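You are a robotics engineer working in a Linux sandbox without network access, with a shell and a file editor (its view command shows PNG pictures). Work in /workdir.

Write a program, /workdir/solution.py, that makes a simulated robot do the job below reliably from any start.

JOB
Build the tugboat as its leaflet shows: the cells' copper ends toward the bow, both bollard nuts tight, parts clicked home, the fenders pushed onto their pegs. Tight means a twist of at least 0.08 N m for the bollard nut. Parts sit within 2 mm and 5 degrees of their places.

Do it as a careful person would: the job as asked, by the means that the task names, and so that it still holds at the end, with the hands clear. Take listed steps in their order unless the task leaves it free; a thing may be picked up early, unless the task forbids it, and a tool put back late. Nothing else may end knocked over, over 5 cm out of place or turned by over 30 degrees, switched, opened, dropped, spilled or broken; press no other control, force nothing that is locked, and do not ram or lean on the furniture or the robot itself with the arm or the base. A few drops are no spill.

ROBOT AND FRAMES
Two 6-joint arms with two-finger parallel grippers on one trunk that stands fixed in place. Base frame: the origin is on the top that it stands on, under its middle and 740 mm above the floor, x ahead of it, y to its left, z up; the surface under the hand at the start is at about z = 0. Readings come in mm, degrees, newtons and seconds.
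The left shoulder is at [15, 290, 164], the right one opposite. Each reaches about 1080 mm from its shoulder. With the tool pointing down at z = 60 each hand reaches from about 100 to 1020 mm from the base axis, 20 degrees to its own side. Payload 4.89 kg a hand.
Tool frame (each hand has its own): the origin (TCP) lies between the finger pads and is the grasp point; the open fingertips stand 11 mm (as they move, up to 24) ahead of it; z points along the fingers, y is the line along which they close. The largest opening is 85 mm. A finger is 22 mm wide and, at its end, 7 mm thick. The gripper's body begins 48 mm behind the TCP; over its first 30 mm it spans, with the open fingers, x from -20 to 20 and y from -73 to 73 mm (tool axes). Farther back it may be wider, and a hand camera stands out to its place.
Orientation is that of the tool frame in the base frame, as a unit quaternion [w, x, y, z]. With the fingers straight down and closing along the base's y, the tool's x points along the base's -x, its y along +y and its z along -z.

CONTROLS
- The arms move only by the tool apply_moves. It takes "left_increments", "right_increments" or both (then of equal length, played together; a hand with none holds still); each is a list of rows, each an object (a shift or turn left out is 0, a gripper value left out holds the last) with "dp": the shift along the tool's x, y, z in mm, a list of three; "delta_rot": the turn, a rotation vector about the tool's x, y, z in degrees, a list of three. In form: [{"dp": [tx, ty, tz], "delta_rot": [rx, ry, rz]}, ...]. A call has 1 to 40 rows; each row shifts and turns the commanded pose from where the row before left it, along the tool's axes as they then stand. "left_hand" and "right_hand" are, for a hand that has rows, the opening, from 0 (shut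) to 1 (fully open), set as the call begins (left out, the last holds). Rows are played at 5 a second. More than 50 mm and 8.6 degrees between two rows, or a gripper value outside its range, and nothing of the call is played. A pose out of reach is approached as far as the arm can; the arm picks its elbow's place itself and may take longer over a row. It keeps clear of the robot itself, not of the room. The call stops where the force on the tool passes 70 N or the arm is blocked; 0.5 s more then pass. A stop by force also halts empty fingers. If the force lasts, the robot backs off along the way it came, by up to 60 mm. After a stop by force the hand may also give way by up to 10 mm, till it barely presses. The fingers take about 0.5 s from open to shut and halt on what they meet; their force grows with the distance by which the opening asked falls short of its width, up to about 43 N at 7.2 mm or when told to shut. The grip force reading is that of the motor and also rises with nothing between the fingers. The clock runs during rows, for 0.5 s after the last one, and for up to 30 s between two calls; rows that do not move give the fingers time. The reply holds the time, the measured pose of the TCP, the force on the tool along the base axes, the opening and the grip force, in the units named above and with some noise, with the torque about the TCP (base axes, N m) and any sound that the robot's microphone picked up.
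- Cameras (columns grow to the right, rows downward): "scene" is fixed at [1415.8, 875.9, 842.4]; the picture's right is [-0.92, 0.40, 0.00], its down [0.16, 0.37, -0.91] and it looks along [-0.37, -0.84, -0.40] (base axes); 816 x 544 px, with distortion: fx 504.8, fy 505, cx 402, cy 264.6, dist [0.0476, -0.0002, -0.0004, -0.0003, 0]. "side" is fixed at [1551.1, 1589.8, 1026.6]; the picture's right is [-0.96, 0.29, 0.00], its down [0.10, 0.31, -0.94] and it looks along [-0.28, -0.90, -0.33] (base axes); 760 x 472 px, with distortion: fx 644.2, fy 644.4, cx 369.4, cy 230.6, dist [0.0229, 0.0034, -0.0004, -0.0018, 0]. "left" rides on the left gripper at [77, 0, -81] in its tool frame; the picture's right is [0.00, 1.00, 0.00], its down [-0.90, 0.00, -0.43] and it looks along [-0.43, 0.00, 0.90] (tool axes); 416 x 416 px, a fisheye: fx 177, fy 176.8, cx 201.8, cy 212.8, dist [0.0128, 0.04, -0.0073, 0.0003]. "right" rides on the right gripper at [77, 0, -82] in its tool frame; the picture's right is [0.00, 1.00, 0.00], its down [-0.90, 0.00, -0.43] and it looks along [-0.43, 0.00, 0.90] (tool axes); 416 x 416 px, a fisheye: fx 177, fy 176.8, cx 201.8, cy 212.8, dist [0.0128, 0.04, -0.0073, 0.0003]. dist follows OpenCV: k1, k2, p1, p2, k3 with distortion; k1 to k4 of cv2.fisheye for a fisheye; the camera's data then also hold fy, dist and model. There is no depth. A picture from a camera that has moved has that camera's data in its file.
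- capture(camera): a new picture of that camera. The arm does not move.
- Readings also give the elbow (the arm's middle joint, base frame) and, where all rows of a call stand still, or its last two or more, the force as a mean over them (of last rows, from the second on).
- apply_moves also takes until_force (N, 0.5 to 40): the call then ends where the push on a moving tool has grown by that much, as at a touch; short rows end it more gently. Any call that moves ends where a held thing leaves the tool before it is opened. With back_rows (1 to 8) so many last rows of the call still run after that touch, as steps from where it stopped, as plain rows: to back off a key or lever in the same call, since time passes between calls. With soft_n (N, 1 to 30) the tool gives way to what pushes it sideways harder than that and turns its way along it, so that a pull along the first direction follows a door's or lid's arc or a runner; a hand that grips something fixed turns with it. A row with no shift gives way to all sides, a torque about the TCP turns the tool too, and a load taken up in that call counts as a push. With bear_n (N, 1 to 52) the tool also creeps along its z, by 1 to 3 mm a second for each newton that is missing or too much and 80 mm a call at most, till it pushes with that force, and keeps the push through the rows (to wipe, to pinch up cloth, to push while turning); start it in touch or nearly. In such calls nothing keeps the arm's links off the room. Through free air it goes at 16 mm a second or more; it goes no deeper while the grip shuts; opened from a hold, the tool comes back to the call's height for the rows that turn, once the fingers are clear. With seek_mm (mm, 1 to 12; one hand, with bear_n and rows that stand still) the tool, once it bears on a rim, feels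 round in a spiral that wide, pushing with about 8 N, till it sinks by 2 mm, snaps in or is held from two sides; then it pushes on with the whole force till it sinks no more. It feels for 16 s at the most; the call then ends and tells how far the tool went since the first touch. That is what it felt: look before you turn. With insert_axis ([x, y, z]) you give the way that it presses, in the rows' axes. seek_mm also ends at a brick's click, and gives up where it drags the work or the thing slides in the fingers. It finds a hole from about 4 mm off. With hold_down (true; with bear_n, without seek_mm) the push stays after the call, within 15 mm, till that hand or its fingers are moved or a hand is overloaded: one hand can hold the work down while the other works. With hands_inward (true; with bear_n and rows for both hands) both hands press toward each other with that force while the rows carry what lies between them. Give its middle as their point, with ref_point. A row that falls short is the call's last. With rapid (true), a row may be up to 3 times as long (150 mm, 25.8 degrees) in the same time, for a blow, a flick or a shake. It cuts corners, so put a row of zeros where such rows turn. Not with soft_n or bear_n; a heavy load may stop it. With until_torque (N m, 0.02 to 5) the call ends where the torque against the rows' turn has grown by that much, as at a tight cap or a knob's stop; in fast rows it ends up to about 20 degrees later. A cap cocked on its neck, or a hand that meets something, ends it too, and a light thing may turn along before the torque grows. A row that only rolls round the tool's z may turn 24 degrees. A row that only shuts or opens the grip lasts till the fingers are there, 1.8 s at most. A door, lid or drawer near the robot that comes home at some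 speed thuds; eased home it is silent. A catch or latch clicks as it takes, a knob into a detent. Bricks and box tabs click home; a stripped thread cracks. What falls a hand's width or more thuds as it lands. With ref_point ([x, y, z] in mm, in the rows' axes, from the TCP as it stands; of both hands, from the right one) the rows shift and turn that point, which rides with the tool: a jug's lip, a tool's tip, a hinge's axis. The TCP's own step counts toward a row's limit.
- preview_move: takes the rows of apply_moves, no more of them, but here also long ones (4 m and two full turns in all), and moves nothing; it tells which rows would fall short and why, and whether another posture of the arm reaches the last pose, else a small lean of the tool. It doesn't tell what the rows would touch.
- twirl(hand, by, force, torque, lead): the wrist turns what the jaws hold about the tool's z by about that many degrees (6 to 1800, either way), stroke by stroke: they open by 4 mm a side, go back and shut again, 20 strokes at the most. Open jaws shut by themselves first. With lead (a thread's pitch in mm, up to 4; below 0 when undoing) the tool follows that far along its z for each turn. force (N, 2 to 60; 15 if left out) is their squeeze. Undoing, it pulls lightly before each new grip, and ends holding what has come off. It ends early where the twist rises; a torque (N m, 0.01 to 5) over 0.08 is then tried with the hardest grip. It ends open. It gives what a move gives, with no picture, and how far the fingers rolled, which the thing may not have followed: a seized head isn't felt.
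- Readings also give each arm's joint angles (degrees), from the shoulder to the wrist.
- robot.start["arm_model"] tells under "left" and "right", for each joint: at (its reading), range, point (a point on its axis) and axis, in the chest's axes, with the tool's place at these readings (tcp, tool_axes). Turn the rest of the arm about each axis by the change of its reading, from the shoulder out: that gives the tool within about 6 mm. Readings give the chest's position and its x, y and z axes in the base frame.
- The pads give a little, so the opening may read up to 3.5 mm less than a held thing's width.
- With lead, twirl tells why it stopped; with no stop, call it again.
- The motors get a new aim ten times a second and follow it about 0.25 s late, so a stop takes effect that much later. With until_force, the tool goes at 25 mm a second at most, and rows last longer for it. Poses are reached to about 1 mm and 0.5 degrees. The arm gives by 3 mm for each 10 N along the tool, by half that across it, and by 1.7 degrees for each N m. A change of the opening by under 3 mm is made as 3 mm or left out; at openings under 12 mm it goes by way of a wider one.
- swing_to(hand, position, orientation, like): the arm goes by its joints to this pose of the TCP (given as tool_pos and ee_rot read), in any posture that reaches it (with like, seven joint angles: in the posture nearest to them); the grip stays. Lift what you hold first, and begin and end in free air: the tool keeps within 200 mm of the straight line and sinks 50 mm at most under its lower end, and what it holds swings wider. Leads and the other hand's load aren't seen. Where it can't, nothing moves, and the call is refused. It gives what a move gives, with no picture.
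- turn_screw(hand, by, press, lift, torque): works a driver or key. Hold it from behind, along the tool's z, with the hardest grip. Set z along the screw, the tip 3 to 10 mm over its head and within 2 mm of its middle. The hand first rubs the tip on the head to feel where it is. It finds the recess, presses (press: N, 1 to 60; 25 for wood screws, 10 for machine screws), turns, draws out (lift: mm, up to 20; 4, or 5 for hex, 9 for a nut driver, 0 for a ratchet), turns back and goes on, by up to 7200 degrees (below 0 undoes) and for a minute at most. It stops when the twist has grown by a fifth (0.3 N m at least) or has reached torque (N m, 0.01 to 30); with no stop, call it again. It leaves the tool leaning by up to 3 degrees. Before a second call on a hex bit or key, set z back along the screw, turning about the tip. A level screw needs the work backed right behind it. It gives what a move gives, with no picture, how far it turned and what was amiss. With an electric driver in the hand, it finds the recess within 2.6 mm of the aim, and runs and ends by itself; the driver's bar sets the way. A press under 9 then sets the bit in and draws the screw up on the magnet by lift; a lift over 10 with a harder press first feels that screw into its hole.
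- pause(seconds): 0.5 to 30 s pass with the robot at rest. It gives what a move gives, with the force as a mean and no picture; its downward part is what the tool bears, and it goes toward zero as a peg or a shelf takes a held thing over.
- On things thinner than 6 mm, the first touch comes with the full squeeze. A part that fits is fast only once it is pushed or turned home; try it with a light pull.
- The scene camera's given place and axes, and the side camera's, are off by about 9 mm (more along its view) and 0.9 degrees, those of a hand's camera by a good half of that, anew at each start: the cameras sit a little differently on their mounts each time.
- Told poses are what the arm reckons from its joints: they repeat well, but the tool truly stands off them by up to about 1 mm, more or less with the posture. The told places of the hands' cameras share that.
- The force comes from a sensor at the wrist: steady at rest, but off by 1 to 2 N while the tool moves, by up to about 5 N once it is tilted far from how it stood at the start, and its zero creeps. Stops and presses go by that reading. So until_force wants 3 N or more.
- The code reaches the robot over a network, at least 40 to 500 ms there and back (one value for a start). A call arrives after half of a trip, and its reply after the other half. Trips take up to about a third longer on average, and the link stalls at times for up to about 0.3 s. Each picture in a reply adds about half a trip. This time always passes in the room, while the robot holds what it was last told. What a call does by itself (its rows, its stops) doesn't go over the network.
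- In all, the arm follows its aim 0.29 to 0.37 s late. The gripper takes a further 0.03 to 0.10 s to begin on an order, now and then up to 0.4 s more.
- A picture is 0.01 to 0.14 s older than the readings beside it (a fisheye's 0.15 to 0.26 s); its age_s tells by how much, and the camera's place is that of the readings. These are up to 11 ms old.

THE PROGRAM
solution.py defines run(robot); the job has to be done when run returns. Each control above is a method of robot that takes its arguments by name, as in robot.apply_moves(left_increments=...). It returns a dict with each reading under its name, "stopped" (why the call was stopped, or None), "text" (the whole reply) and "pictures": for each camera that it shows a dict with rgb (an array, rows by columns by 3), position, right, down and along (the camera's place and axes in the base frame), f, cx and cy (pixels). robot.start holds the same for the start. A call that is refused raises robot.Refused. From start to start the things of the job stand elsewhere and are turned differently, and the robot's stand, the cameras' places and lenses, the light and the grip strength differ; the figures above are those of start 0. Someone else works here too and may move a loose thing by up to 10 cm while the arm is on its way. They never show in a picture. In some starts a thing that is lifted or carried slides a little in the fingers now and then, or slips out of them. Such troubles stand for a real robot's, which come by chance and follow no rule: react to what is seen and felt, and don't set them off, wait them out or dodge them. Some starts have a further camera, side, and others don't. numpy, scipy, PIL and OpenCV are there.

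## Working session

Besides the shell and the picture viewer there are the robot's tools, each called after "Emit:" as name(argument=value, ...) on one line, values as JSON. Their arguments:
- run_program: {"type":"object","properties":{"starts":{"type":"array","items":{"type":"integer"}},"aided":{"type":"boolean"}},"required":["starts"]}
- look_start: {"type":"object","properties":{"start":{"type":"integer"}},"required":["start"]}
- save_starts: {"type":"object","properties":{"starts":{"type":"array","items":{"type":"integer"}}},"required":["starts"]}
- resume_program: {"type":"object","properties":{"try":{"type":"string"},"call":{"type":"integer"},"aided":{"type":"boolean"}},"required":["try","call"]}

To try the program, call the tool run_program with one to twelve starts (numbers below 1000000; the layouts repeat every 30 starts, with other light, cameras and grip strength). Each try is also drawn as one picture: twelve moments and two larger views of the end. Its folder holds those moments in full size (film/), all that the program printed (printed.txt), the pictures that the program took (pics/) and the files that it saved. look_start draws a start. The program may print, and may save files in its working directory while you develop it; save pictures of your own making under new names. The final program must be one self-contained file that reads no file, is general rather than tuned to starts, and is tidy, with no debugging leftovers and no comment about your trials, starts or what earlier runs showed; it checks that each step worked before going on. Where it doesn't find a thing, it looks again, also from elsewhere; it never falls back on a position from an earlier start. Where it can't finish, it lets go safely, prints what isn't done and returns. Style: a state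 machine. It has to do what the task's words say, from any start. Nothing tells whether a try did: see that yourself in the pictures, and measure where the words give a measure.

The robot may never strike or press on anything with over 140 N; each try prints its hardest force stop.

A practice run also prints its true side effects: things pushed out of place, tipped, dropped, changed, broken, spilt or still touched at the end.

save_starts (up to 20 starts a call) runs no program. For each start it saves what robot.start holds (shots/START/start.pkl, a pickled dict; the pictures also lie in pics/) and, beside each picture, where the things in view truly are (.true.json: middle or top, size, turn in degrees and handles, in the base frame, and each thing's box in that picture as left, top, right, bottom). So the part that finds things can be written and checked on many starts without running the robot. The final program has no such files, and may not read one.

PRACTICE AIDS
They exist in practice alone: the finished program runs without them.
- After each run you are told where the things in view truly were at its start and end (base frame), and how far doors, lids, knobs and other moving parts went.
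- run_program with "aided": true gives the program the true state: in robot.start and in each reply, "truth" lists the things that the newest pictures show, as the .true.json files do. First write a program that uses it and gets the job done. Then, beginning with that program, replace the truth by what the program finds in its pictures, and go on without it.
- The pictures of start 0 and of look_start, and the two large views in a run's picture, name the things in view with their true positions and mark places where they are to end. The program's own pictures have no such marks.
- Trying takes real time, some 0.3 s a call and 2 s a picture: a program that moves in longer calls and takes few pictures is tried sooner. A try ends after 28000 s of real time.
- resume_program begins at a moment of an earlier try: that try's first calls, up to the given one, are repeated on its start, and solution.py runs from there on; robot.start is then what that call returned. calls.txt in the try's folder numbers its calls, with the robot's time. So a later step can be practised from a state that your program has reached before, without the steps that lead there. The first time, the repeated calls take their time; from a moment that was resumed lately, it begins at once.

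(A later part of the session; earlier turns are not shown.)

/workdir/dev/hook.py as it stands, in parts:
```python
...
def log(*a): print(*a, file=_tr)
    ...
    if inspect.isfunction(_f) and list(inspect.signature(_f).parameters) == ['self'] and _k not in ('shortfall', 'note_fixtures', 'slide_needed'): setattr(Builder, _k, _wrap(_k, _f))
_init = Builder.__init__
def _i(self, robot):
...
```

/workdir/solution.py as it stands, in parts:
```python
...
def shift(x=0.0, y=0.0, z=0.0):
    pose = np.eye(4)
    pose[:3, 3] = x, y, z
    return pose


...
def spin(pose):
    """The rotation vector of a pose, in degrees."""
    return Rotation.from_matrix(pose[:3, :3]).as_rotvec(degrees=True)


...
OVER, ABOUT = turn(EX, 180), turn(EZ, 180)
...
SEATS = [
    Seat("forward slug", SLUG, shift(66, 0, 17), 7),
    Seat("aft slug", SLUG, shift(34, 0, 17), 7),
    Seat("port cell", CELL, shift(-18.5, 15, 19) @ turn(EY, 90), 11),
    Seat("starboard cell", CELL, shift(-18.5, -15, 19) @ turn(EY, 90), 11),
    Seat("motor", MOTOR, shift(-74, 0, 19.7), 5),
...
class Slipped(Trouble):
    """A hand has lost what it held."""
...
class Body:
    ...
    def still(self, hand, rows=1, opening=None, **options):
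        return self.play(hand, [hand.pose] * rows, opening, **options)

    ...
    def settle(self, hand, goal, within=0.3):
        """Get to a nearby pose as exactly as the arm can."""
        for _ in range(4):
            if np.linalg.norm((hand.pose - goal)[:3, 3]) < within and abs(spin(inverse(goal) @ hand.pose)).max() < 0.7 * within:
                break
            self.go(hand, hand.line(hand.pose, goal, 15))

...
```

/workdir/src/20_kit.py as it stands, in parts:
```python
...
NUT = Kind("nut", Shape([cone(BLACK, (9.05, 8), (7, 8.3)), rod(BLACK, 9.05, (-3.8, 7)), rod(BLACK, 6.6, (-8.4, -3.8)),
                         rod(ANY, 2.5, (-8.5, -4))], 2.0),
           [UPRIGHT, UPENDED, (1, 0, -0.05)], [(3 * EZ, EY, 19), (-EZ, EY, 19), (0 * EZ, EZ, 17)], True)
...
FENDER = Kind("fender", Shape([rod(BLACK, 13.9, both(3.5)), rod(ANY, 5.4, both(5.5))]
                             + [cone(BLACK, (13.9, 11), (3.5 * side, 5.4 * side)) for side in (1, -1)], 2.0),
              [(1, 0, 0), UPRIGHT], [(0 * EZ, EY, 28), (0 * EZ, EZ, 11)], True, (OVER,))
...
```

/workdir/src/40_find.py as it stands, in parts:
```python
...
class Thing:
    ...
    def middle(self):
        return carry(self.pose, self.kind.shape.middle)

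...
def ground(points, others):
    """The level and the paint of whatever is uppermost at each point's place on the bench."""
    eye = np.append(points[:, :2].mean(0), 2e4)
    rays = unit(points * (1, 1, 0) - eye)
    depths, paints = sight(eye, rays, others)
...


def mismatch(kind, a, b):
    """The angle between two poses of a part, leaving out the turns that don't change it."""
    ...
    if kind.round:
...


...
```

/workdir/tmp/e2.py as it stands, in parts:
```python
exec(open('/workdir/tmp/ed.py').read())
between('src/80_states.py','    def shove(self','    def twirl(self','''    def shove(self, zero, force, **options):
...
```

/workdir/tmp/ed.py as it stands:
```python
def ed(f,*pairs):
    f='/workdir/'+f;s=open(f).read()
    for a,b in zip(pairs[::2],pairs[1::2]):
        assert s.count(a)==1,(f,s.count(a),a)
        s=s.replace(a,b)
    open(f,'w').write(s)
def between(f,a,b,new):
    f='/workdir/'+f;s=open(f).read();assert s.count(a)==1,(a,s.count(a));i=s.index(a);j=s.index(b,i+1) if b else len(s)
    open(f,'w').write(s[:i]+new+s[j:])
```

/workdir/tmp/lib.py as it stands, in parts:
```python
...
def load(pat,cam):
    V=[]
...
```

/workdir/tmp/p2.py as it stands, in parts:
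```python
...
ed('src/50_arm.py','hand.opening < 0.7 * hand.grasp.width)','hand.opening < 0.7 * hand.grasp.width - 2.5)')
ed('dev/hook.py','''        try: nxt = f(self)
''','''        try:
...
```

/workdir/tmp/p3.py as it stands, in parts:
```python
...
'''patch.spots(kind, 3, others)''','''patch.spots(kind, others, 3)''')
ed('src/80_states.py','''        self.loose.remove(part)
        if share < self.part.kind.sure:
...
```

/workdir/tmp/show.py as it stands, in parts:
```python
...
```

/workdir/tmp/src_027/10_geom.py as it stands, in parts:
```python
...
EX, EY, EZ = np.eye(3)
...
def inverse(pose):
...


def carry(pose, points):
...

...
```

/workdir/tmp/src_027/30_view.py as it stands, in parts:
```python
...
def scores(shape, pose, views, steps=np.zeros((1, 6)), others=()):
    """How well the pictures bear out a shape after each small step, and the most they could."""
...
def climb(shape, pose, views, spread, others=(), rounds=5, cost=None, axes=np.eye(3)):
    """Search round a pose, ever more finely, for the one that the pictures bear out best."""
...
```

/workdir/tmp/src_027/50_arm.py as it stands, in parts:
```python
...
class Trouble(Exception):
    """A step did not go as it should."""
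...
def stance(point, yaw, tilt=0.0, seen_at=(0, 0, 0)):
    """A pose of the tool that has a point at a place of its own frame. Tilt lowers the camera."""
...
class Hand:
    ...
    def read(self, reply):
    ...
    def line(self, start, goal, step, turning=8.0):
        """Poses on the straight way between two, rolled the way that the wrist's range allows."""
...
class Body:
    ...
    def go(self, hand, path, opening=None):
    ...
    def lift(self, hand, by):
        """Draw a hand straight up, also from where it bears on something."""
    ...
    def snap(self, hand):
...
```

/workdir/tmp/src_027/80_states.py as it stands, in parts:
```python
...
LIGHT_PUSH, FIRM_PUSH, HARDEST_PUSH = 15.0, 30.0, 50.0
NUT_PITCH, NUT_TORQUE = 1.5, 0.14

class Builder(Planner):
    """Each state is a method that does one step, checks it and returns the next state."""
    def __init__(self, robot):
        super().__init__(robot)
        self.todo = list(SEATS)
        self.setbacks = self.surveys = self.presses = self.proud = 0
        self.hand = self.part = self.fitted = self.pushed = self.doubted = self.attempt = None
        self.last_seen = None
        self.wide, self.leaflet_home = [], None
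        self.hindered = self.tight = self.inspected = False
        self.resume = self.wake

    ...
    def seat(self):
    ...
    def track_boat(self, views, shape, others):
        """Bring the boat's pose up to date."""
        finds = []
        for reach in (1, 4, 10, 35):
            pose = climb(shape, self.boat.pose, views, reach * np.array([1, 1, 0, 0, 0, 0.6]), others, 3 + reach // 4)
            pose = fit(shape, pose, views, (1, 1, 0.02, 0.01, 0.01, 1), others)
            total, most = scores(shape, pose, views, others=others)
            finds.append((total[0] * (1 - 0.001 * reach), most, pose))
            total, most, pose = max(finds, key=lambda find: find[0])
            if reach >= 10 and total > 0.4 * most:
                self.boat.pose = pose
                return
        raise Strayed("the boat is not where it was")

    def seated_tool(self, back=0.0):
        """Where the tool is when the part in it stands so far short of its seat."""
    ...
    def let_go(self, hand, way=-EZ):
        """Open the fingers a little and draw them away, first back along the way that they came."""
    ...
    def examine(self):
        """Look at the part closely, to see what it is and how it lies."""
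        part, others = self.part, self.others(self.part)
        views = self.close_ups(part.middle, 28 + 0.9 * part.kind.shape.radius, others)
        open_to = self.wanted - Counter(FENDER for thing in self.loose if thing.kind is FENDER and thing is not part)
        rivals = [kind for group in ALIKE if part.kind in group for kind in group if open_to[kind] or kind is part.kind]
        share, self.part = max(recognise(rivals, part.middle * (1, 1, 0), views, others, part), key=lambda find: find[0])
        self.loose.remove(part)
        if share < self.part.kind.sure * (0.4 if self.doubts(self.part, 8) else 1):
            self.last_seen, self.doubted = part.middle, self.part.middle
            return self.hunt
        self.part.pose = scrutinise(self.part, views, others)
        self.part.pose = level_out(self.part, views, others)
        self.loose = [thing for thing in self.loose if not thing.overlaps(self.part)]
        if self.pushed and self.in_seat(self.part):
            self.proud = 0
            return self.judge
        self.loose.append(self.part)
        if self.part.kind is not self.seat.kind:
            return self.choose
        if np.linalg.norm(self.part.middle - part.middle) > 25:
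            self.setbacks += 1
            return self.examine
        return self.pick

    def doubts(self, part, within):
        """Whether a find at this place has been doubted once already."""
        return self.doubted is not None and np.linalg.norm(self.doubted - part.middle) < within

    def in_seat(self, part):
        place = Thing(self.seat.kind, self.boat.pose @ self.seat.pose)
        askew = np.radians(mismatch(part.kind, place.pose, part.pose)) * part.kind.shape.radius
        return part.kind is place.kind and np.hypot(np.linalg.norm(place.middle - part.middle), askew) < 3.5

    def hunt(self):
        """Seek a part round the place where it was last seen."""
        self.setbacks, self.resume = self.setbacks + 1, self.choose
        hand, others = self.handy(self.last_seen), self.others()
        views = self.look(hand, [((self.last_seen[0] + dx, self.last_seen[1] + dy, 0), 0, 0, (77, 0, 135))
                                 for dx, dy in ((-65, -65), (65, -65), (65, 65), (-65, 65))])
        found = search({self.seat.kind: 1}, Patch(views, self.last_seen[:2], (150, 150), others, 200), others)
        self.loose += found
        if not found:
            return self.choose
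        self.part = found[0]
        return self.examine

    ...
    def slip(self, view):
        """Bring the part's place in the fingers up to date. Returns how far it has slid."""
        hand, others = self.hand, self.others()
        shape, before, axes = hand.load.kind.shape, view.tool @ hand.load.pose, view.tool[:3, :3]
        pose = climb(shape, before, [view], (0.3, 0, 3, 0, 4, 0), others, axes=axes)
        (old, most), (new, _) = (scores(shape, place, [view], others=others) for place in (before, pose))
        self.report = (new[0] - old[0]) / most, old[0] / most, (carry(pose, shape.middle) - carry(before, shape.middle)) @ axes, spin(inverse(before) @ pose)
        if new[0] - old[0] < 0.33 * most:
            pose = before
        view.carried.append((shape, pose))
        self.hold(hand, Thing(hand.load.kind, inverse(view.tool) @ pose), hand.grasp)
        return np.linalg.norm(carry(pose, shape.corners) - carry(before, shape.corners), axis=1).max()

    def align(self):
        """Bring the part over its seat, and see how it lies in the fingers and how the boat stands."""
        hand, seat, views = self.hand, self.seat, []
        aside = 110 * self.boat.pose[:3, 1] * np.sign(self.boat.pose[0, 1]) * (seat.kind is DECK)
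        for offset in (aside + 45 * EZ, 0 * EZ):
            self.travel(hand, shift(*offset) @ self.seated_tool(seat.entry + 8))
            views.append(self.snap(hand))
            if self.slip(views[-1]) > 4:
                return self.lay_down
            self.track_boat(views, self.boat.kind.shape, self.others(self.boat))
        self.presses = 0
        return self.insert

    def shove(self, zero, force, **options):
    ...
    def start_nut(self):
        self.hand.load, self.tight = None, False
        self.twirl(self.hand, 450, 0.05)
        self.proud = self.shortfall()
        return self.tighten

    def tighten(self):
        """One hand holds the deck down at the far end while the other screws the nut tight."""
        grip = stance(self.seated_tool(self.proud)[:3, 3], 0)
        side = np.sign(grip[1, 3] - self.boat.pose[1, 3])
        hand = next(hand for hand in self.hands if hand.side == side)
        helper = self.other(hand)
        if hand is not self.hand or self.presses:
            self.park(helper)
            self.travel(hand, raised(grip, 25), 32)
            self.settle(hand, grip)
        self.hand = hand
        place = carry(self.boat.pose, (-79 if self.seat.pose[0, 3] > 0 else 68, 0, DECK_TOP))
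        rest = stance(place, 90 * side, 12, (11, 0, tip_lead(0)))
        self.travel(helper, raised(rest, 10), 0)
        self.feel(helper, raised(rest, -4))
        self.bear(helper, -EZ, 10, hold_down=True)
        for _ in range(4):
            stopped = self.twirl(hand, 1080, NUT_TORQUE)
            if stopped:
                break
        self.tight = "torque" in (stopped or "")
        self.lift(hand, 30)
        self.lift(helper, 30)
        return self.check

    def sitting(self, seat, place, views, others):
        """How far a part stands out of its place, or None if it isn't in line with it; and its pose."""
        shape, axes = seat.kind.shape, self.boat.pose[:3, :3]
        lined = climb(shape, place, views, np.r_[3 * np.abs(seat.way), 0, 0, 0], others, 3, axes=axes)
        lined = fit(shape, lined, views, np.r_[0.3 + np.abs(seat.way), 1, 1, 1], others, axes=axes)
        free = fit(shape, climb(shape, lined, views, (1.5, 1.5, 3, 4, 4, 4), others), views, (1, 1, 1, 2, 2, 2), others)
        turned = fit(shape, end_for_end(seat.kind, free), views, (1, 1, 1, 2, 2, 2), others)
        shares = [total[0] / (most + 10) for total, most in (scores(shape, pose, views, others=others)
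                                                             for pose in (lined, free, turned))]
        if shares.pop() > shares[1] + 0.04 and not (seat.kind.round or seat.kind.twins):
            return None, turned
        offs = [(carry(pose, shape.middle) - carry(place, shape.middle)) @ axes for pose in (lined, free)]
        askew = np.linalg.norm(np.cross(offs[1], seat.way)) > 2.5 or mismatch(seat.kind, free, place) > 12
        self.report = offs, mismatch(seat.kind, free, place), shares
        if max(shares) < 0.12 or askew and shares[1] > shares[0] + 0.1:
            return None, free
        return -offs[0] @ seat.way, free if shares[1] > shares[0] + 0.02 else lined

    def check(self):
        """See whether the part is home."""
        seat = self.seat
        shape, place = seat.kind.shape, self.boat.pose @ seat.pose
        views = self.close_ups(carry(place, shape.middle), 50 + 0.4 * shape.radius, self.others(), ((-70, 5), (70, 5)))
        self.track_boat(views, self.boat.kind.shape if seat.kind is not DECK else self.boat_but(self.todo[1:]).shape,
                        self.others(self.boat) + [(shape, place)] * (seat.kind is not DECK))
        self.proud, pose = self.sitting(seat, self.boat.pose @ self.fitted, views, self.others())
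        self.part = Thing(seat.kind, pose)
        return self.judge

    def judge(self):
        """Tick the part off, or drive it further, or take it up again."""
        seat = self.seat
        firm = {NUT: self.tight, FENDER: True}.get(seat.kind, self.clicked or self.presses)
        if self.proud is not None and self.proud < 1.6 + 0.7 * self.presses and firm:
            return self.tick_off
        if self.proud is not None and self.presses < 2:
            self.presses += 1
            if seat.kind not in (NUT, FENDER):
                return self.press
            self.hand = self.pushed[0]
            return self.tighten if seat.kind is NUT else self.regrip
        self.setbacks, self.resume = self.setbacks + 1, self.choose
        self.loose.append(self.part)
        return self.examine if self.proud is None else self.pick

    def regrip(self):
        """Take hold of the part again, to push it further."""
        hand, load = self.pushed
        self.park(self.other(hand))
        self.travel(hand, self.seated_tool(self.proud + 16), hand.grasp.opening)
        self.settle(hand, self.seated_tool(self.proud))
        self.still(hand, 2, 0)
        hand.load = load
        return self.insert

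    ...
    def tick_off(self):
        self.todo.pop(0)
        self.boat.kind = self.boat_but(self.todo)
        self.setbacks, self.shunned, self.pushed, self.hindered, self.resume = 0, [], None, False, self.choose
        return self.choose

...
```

```bash
cd /workdir; export OMP_NUM_THREADS=1 OPENBLAS_NUM_THREADS=1; grep -n -B6 -A6 "v147" runs/027_start63/trace.txt | grep -vE "  (ease|feel6|bear)" | cut -c1-170 | head -20; R=2 timeout 100 python tmp/show.py 027_start63 130 cabin 147 148 149
```

```text
138-  DROP cabin at [461.5   5.1  93.9] boat frame [11.9  0.2 84.9]
139-  align TROUBLE Slipped('let go for a test') t1056 v135
140-  recover>hunt v136 cpu0 
141-  hunt>examine v136 cpu17 cabin [461.9   5.6  76.5] up [0.0, 0.0, 1.0] dtrue [-0.9 -0.6 -0.5] tilt 0
142-  examine>hunt v140 cpu2 cabin [461.6   5.7  76.7] up [0.02, 0.01, 1.0] dtrue [-0.6 -0.7 -0.7] tilt 0
143-  hunt>examine v143 cpu24 cabin [461.8   5.6  76.8] up [0.0, 0.0, 1.0] dtrue [-0.8 -0.6 -0.8] tilt 0
144:  examine>pick v147 cpu7 cabin [461.7   5.7  76.6] up [0.01, -0.01, 1.0] dtrue [-0.7 -0.7 -0.6] tilt 0
146-    grip 0 -> w56.0 at [461.6   5.4  85.7] F[-0.6  0.2  0.2]
147-  pick>route v150 cpu0 l tilt 1 yaw 89 load [-0.1  0.   9.1] ry [  -0. -180.   -0.]
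148-  align>insert v151 cpu1 l tilt 0 yaw 89 load [-0.1  0.   9.1] slip 0.03/0.46 [-0.9  0.   0.7] [-0. -1. -0.] boat [461.8  -6. ] 89.1 dtrue [ 0.3 -0.4  0.3]
149-    feel4.0 l err [-0.7 -0.1  1.7] F[-1.1  0.3  0.2] w56.0 row 4 (left hand): TOUCH 
v147_l_examine {'centre': [461.0, 5.0, 76.0], 'size': [84.0, 56.0, 40.0], 'yaw': 89.0, 'tilt': 0}
v148_l_examine {'centre': [461.0, 5.0, 76.0], 'size': [84.0, 56.0, 40.0], 'yaw': 89.0, 'tilt': 0}
v149_l_examine {'centre': [461.0, 5.0, 76.0], 'size': [84.0, 56.0, 40.0], 'yaw': 89.0, 'tilt': 0}
```

View /workdir/tmp/a.png

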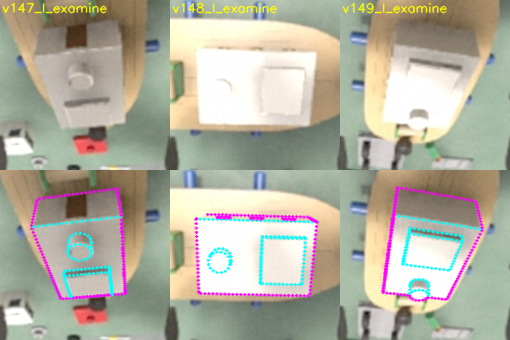

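```bash
cd /workdir; cat > tmp/e.py <<'E'
exec(open('/workdir/tmp/ed.py').read())
f='src/80_states.py'
ed(f,'''        if self.pushed and self.in_seat(self.part):
            self.proud = 0
            return self.judge
''','''        self.proud, aside = self.misfit(self.part)
        if self.part.kind is self.seat.kind and aside < 3.5 and (
                self.proud < 9 if self.part.kind is NUT else self.pushed and abs(self.proud) < 3.5):
            return self.judge
''',
'''        self.hindered = self.tight = self.inspected = False
''','''        self.hindered = self.tight = self.sought = self.inspected = False
''',
'''            if reach >= 10 and total > 0.4 * most:
                self.boat.pose = pose
''','''            if reach >= 10 and total > (0.2 if self.sought else 0.4) * most:
                self.boat.pose = pose
''',
'''        self.boat.pose = pose
        return self.route if hand.load else self.resume
''','''        self.boat.pose, self.sought = pose, np.linalg.norm((pose - self.boat.pose)[:3, 3]) < 5
        return self.route if hand.load else self.resume
''',
'''        self.loose.remove(part)
        self.lift(hand, 25)
        return self.lay_down if doubtful and ground(part.middle[None], [self.boat.placed])[0] else self.route
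''','''        self.loose.remove(part)
        aboard = ground(part.middle[None], [self.boat.placed])[0] > 0
        if aboard and self.is_fast(hand):
            self.part = self.let_go(hand)
            self.proud, aside = self.misfit(self.part)
            if aside > 8:
                self.loose.append(self.part)
                raise Trouble(f"the {part.kind.name} sticks in the boat")
            return self.judge
        self.lift(hand, 25)
        return self.lay_down if doubtful and aboard else self.route

    def is_fast(self, hand):
        """Lift a part a little off the boat. If the boat comes along, set both down again."""
        start, shape, others = hand.pose, self.boat.kind.shape, self.others(self.boat)
        self.lift(hand, 12)
        view = self.snap(hand)
        view.carried.append((hand.load.kind.shape, hand.pose @ hand.load.pose))
        (stays, most), (comes, _) = (
            scores(shape, climb(shape, pose, [view], (2, 2, 0, 0, 0, 1), others), [view], others=others)
            for pose in (self.boat.pose, hand.pose @ inverse(start) @ self.boat.pose))
        fast = comes[0] > stays[0] + 0.1 * most
        self.report = stays[0] / most, comes[0] / most
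        if fast:
            self.go(hand, hand.line(hand.pose, start, 4))
        return fast
''',
'''        self.presses = 0
        return self.insert
''','''        self.presses, self.sought = 0, False
        return self.insert
''',
'''        self.hand.load, self.tight = None, False
''','''        self.hand.load = None
''',
'''        grip = stance(self.seated_tool(self.proud)[:3, 3], 0)
''','''        grip = stance(carry(self.boat.pose @ self.seat.pose, self.proud * EZ), 0, 0, (0, 0, NUT_LEAD))
''',
'''NUT_PITCH, NUT_TORQUE = 1.5, 0.14''','''NUT_PITCH, NUT_TORQUE, NUT_LEAD = 1.5, 0.14, 20.5''',
'''        self.proud, pose = self.sitting(seat, self.boat.pose @ self.fitted, views, self.others())
''','''        self.proud, pose = self.sitting(seat, self.boat.pose @ seat.pose, views, self.others())
''',
'''            if seat.kind not in (NUT, FENDER):
                return self.press
            self.hand = self.pushed[0]
            return self.tighten if seat.kind is NUT else self.regrip
''','''            return {NUT: self.tighten, FENDER: self.regrip}.get(seat.kind, self.press)
''',
'''        hand, load = self.pushed
        self.park''','''        self.hand, load = hand, _ = self.pushed
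        self.park''',
'''        self.setbacks, self.shunned, self.pushed, self.hindered, self.resume = 0, [], None, False, self.choose
''','''        self.setbacks, self.presses, self.shunned, self.pushed, self.resume = 0, 0, [], None, self.choose
        self.hindered = self.tight = self.clicked = self.sought = False
''')
between(f,'    def in_seat(self, part):','    def hunt(self):','''    def misfit(self, part):
        """How far a part stands out of its seat, and how far it is out of line with it."""
        place = Thing(self.seat.kind, self.boat.pose @ self.seat.pose)
        off = place.middle - part.middle
        askew = np.radians(mismatch(part.kind, place.pose, part.pose)) * part.kind.shape.radius
        return off @ self.way, np.hypot(np.linalg.norm(np.cross(off, self.way)), askew)

''')
E
python tmp/e.py; sed -n '/def judge/,/def press/p' src/80_states.py
```

```text
    def judge(self):
        """Tick the part off, or drive it further, or take it up again."""
        seat = self.seat
        firm = {NUT: self.tight, FENDER: True}.get(seat.kind, self.clicked or self.presses)
        if self.proud is not None and self.proud < 1.6 + 0.7 * self.presses and firm:
            return self.tick_off
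        if self.proud is not None and self.presses < 2:
            self.presses += 1
            return {NUT: self.tighten, FENDER: self.regrip}.get(seat.kind, self.press)
        self.setbacks, self.resume = self.setbacks + 1, self.choose
        self.loose.append(self.part)
        return self.examine if self.proud is None else self.pick

    def regrip(self):
        """Take hold of the part again, to push it further."""
        self.hand, load = hand, _ = self.pushed
        self.park(self.other(hand))
        self.travel(hand, self.seated_tool(self.proud + 16), hand.grasp.opening)
        self.settle(hand, self.seated_tool(self.proud))
        self.still(hand, 2, 0)
        hand.load = load
        return self.insert

    def press(self):
```

```bash
cd /workdir; cat > tmp/e.py <<'E'
exec(open('/workdir/tmp/ed.py').read())
f='src/80_states.py'
ed(f,'''        self.hand, load = hand, _ = self.pushed
''','''        self.hand, load = self.pushed
        hand = self.hand
''',
'''        if aboard and self.is_fast(hand):
            self.part = self.let_go(hand)
            self.proud, aside = self.misfit(self.part)
            if aside > 8:
                self.loose.append(self.part)
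                raise Trouble(f"the {part.kind.name} sticks in the boat")
            return self.judge
        self.lift(hand, 25)
''','''        if aboard and self.is_fast(hand):
            return self.leave_in_boat
        self.lift(hand, 25)
''',
'''        self.report = stays[0] / most, comes[0] / most
        if fast:
            self.go(hand, hand.line(hand.pose, start, 4))
        return fast
''','''        self.report = stays[0] / most, comes[0] / most  # DEV
        if fast:
            self.go(hand, hand.line(hand.pose, start, 4))
        return fast

    def leave_in_boat(self):
        """Let go of a part that is fast in the boat. If that is in its seat, go on from there."""
        self.pushed = self.hand, self.hand.load
        self.part = self.let_go(self.hand)
        self.proud, aside = self.misfit(self.part)
        if aside > 8:
            self.loose.append(self.part)
            raise Trouble(f"the {self.part.kind.name} sticks in the boat")
        self.fitted = inverse(self.boat.pose) @ shift(*self.proud * self.way) @ self.part.pose
        return self.judge
''',
''' @ axes, spin(inverse(before) @ pose)
''',''' @ axes, spin(inverse(before) @ pose)  # DEV
''',
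'''        self.report = offs, mismatch(seat.kind, free, place), shares
''','''        self.report = offs, mismatch(seat.kind, free, place), shares  # DEV
''')
ed('dev/hook.py','''_init = Builder.__init__''','''_fast = Builder.is_fast
def _if(self, hand):
    r = _fast(self, hand); log('    is_fast', r, 'stays %.2f comes %.2f' % self.report); return r
Builder.is_fast = _if
_init = Builder.__init__''')
E
python tmp/e.py
cat > mk.sh <<'E'
#!/bin/bash
cd /workdir
if [ $# = 0 ]; then cat src/*.py | grep -v '  # DEV$' > solution.py; else cat src/*.py "$@" > solution.py; fi
python -m pyflakes solution.py 2>/dev/null; python -c "import ast;ast.parse(open('solution.py').read())"
E
cat > dev/e10.py <<'E'

_S = int(os.getcwd().split('start')[-1])
if _S in (143, 144, 147, 149):
    _all = list(SEATS); _order = [5, 6, 8, 9, 11, 13, 15]
    SEATS[:] = [_all[i] for i in _order] + [s for i, s in enumerate(_all) if i not in _order]
    _flip = {_all[i]: _all[i].pose for i in (9, 11, 13)}
    _alarm = {_all[i]: 1 for i in (8, 11, 15)}
    _drop = {_all[6]: 1}
    _B0 = {k: getattr(Builder, k) for k in ('choose', 'examine', 'insert', 'sitting', 'misfit', 'tick_off')}
    def choose(self):
        if self.seat not in [_all[i] for i in _order]: return None
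        if self.seat in _flip:
            m = self.seat.kind.shape.middle; self.seat.pose = _flip[self.seat] @ shift(*m) @ OVER @ shift(*-m)
        return _B0['choose'](self)
    def examine(self):
        r = _B0['examine'](self)
        if self.seat in _flip and self.part.kind is self.seat.kind and self.part.pose[2, 2] < -0.85:
            self.seat.pose = _flip.pop(self.seat); self.setbacks = 0; self.shunned = []; log('  FLIPPED')
        return r
    def insert(self):
        if _drop.pop(self.seat, 0):
            hand = self.hand; self.settle(hand, self.seated_tool(self.seat.entry + 2))
            load, hand.load = hand.load, None
            self.still(hand, 3, hand.opening + 9); self.lift(hand, 30); hand.load = load; log('  DROP on stud')
            raise Slipped('let go for a test')
        return _B0['insert'](self)
    def sitting(self, *a):
        r = _B0['sitting'](self, *a)
        if _alarm.get(self.seat) == 1 and r[0] is not None and r[0] < 1.6: _alarm[self.seat] = 2; log('  FALSE ALARM'); return None, r[1]
        return r
    def misfit(self, part):
        r = _B0['misfit'](self, part); log('    misfit', np.round(r, 1))
        if _alarm.get(self.seat) == 2: _alarm[self.seat] = 0; return r[0], 5
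        return r
    for _f in (choose, examine, insert, sitting, misfit): setattr(Builder, _f.__name__, _f)
E
./mk.sh dev/hook.py dev/e10.py; ls dev
```

```text
e1.py
e10.py
e2.py
e3.py
e4.py
e5.py
e6.py
e7.py
e8.py
e9.py
hook.py
lock0
lock1
lock2
lock3
plan.txt
t1.py
xlib.py
```

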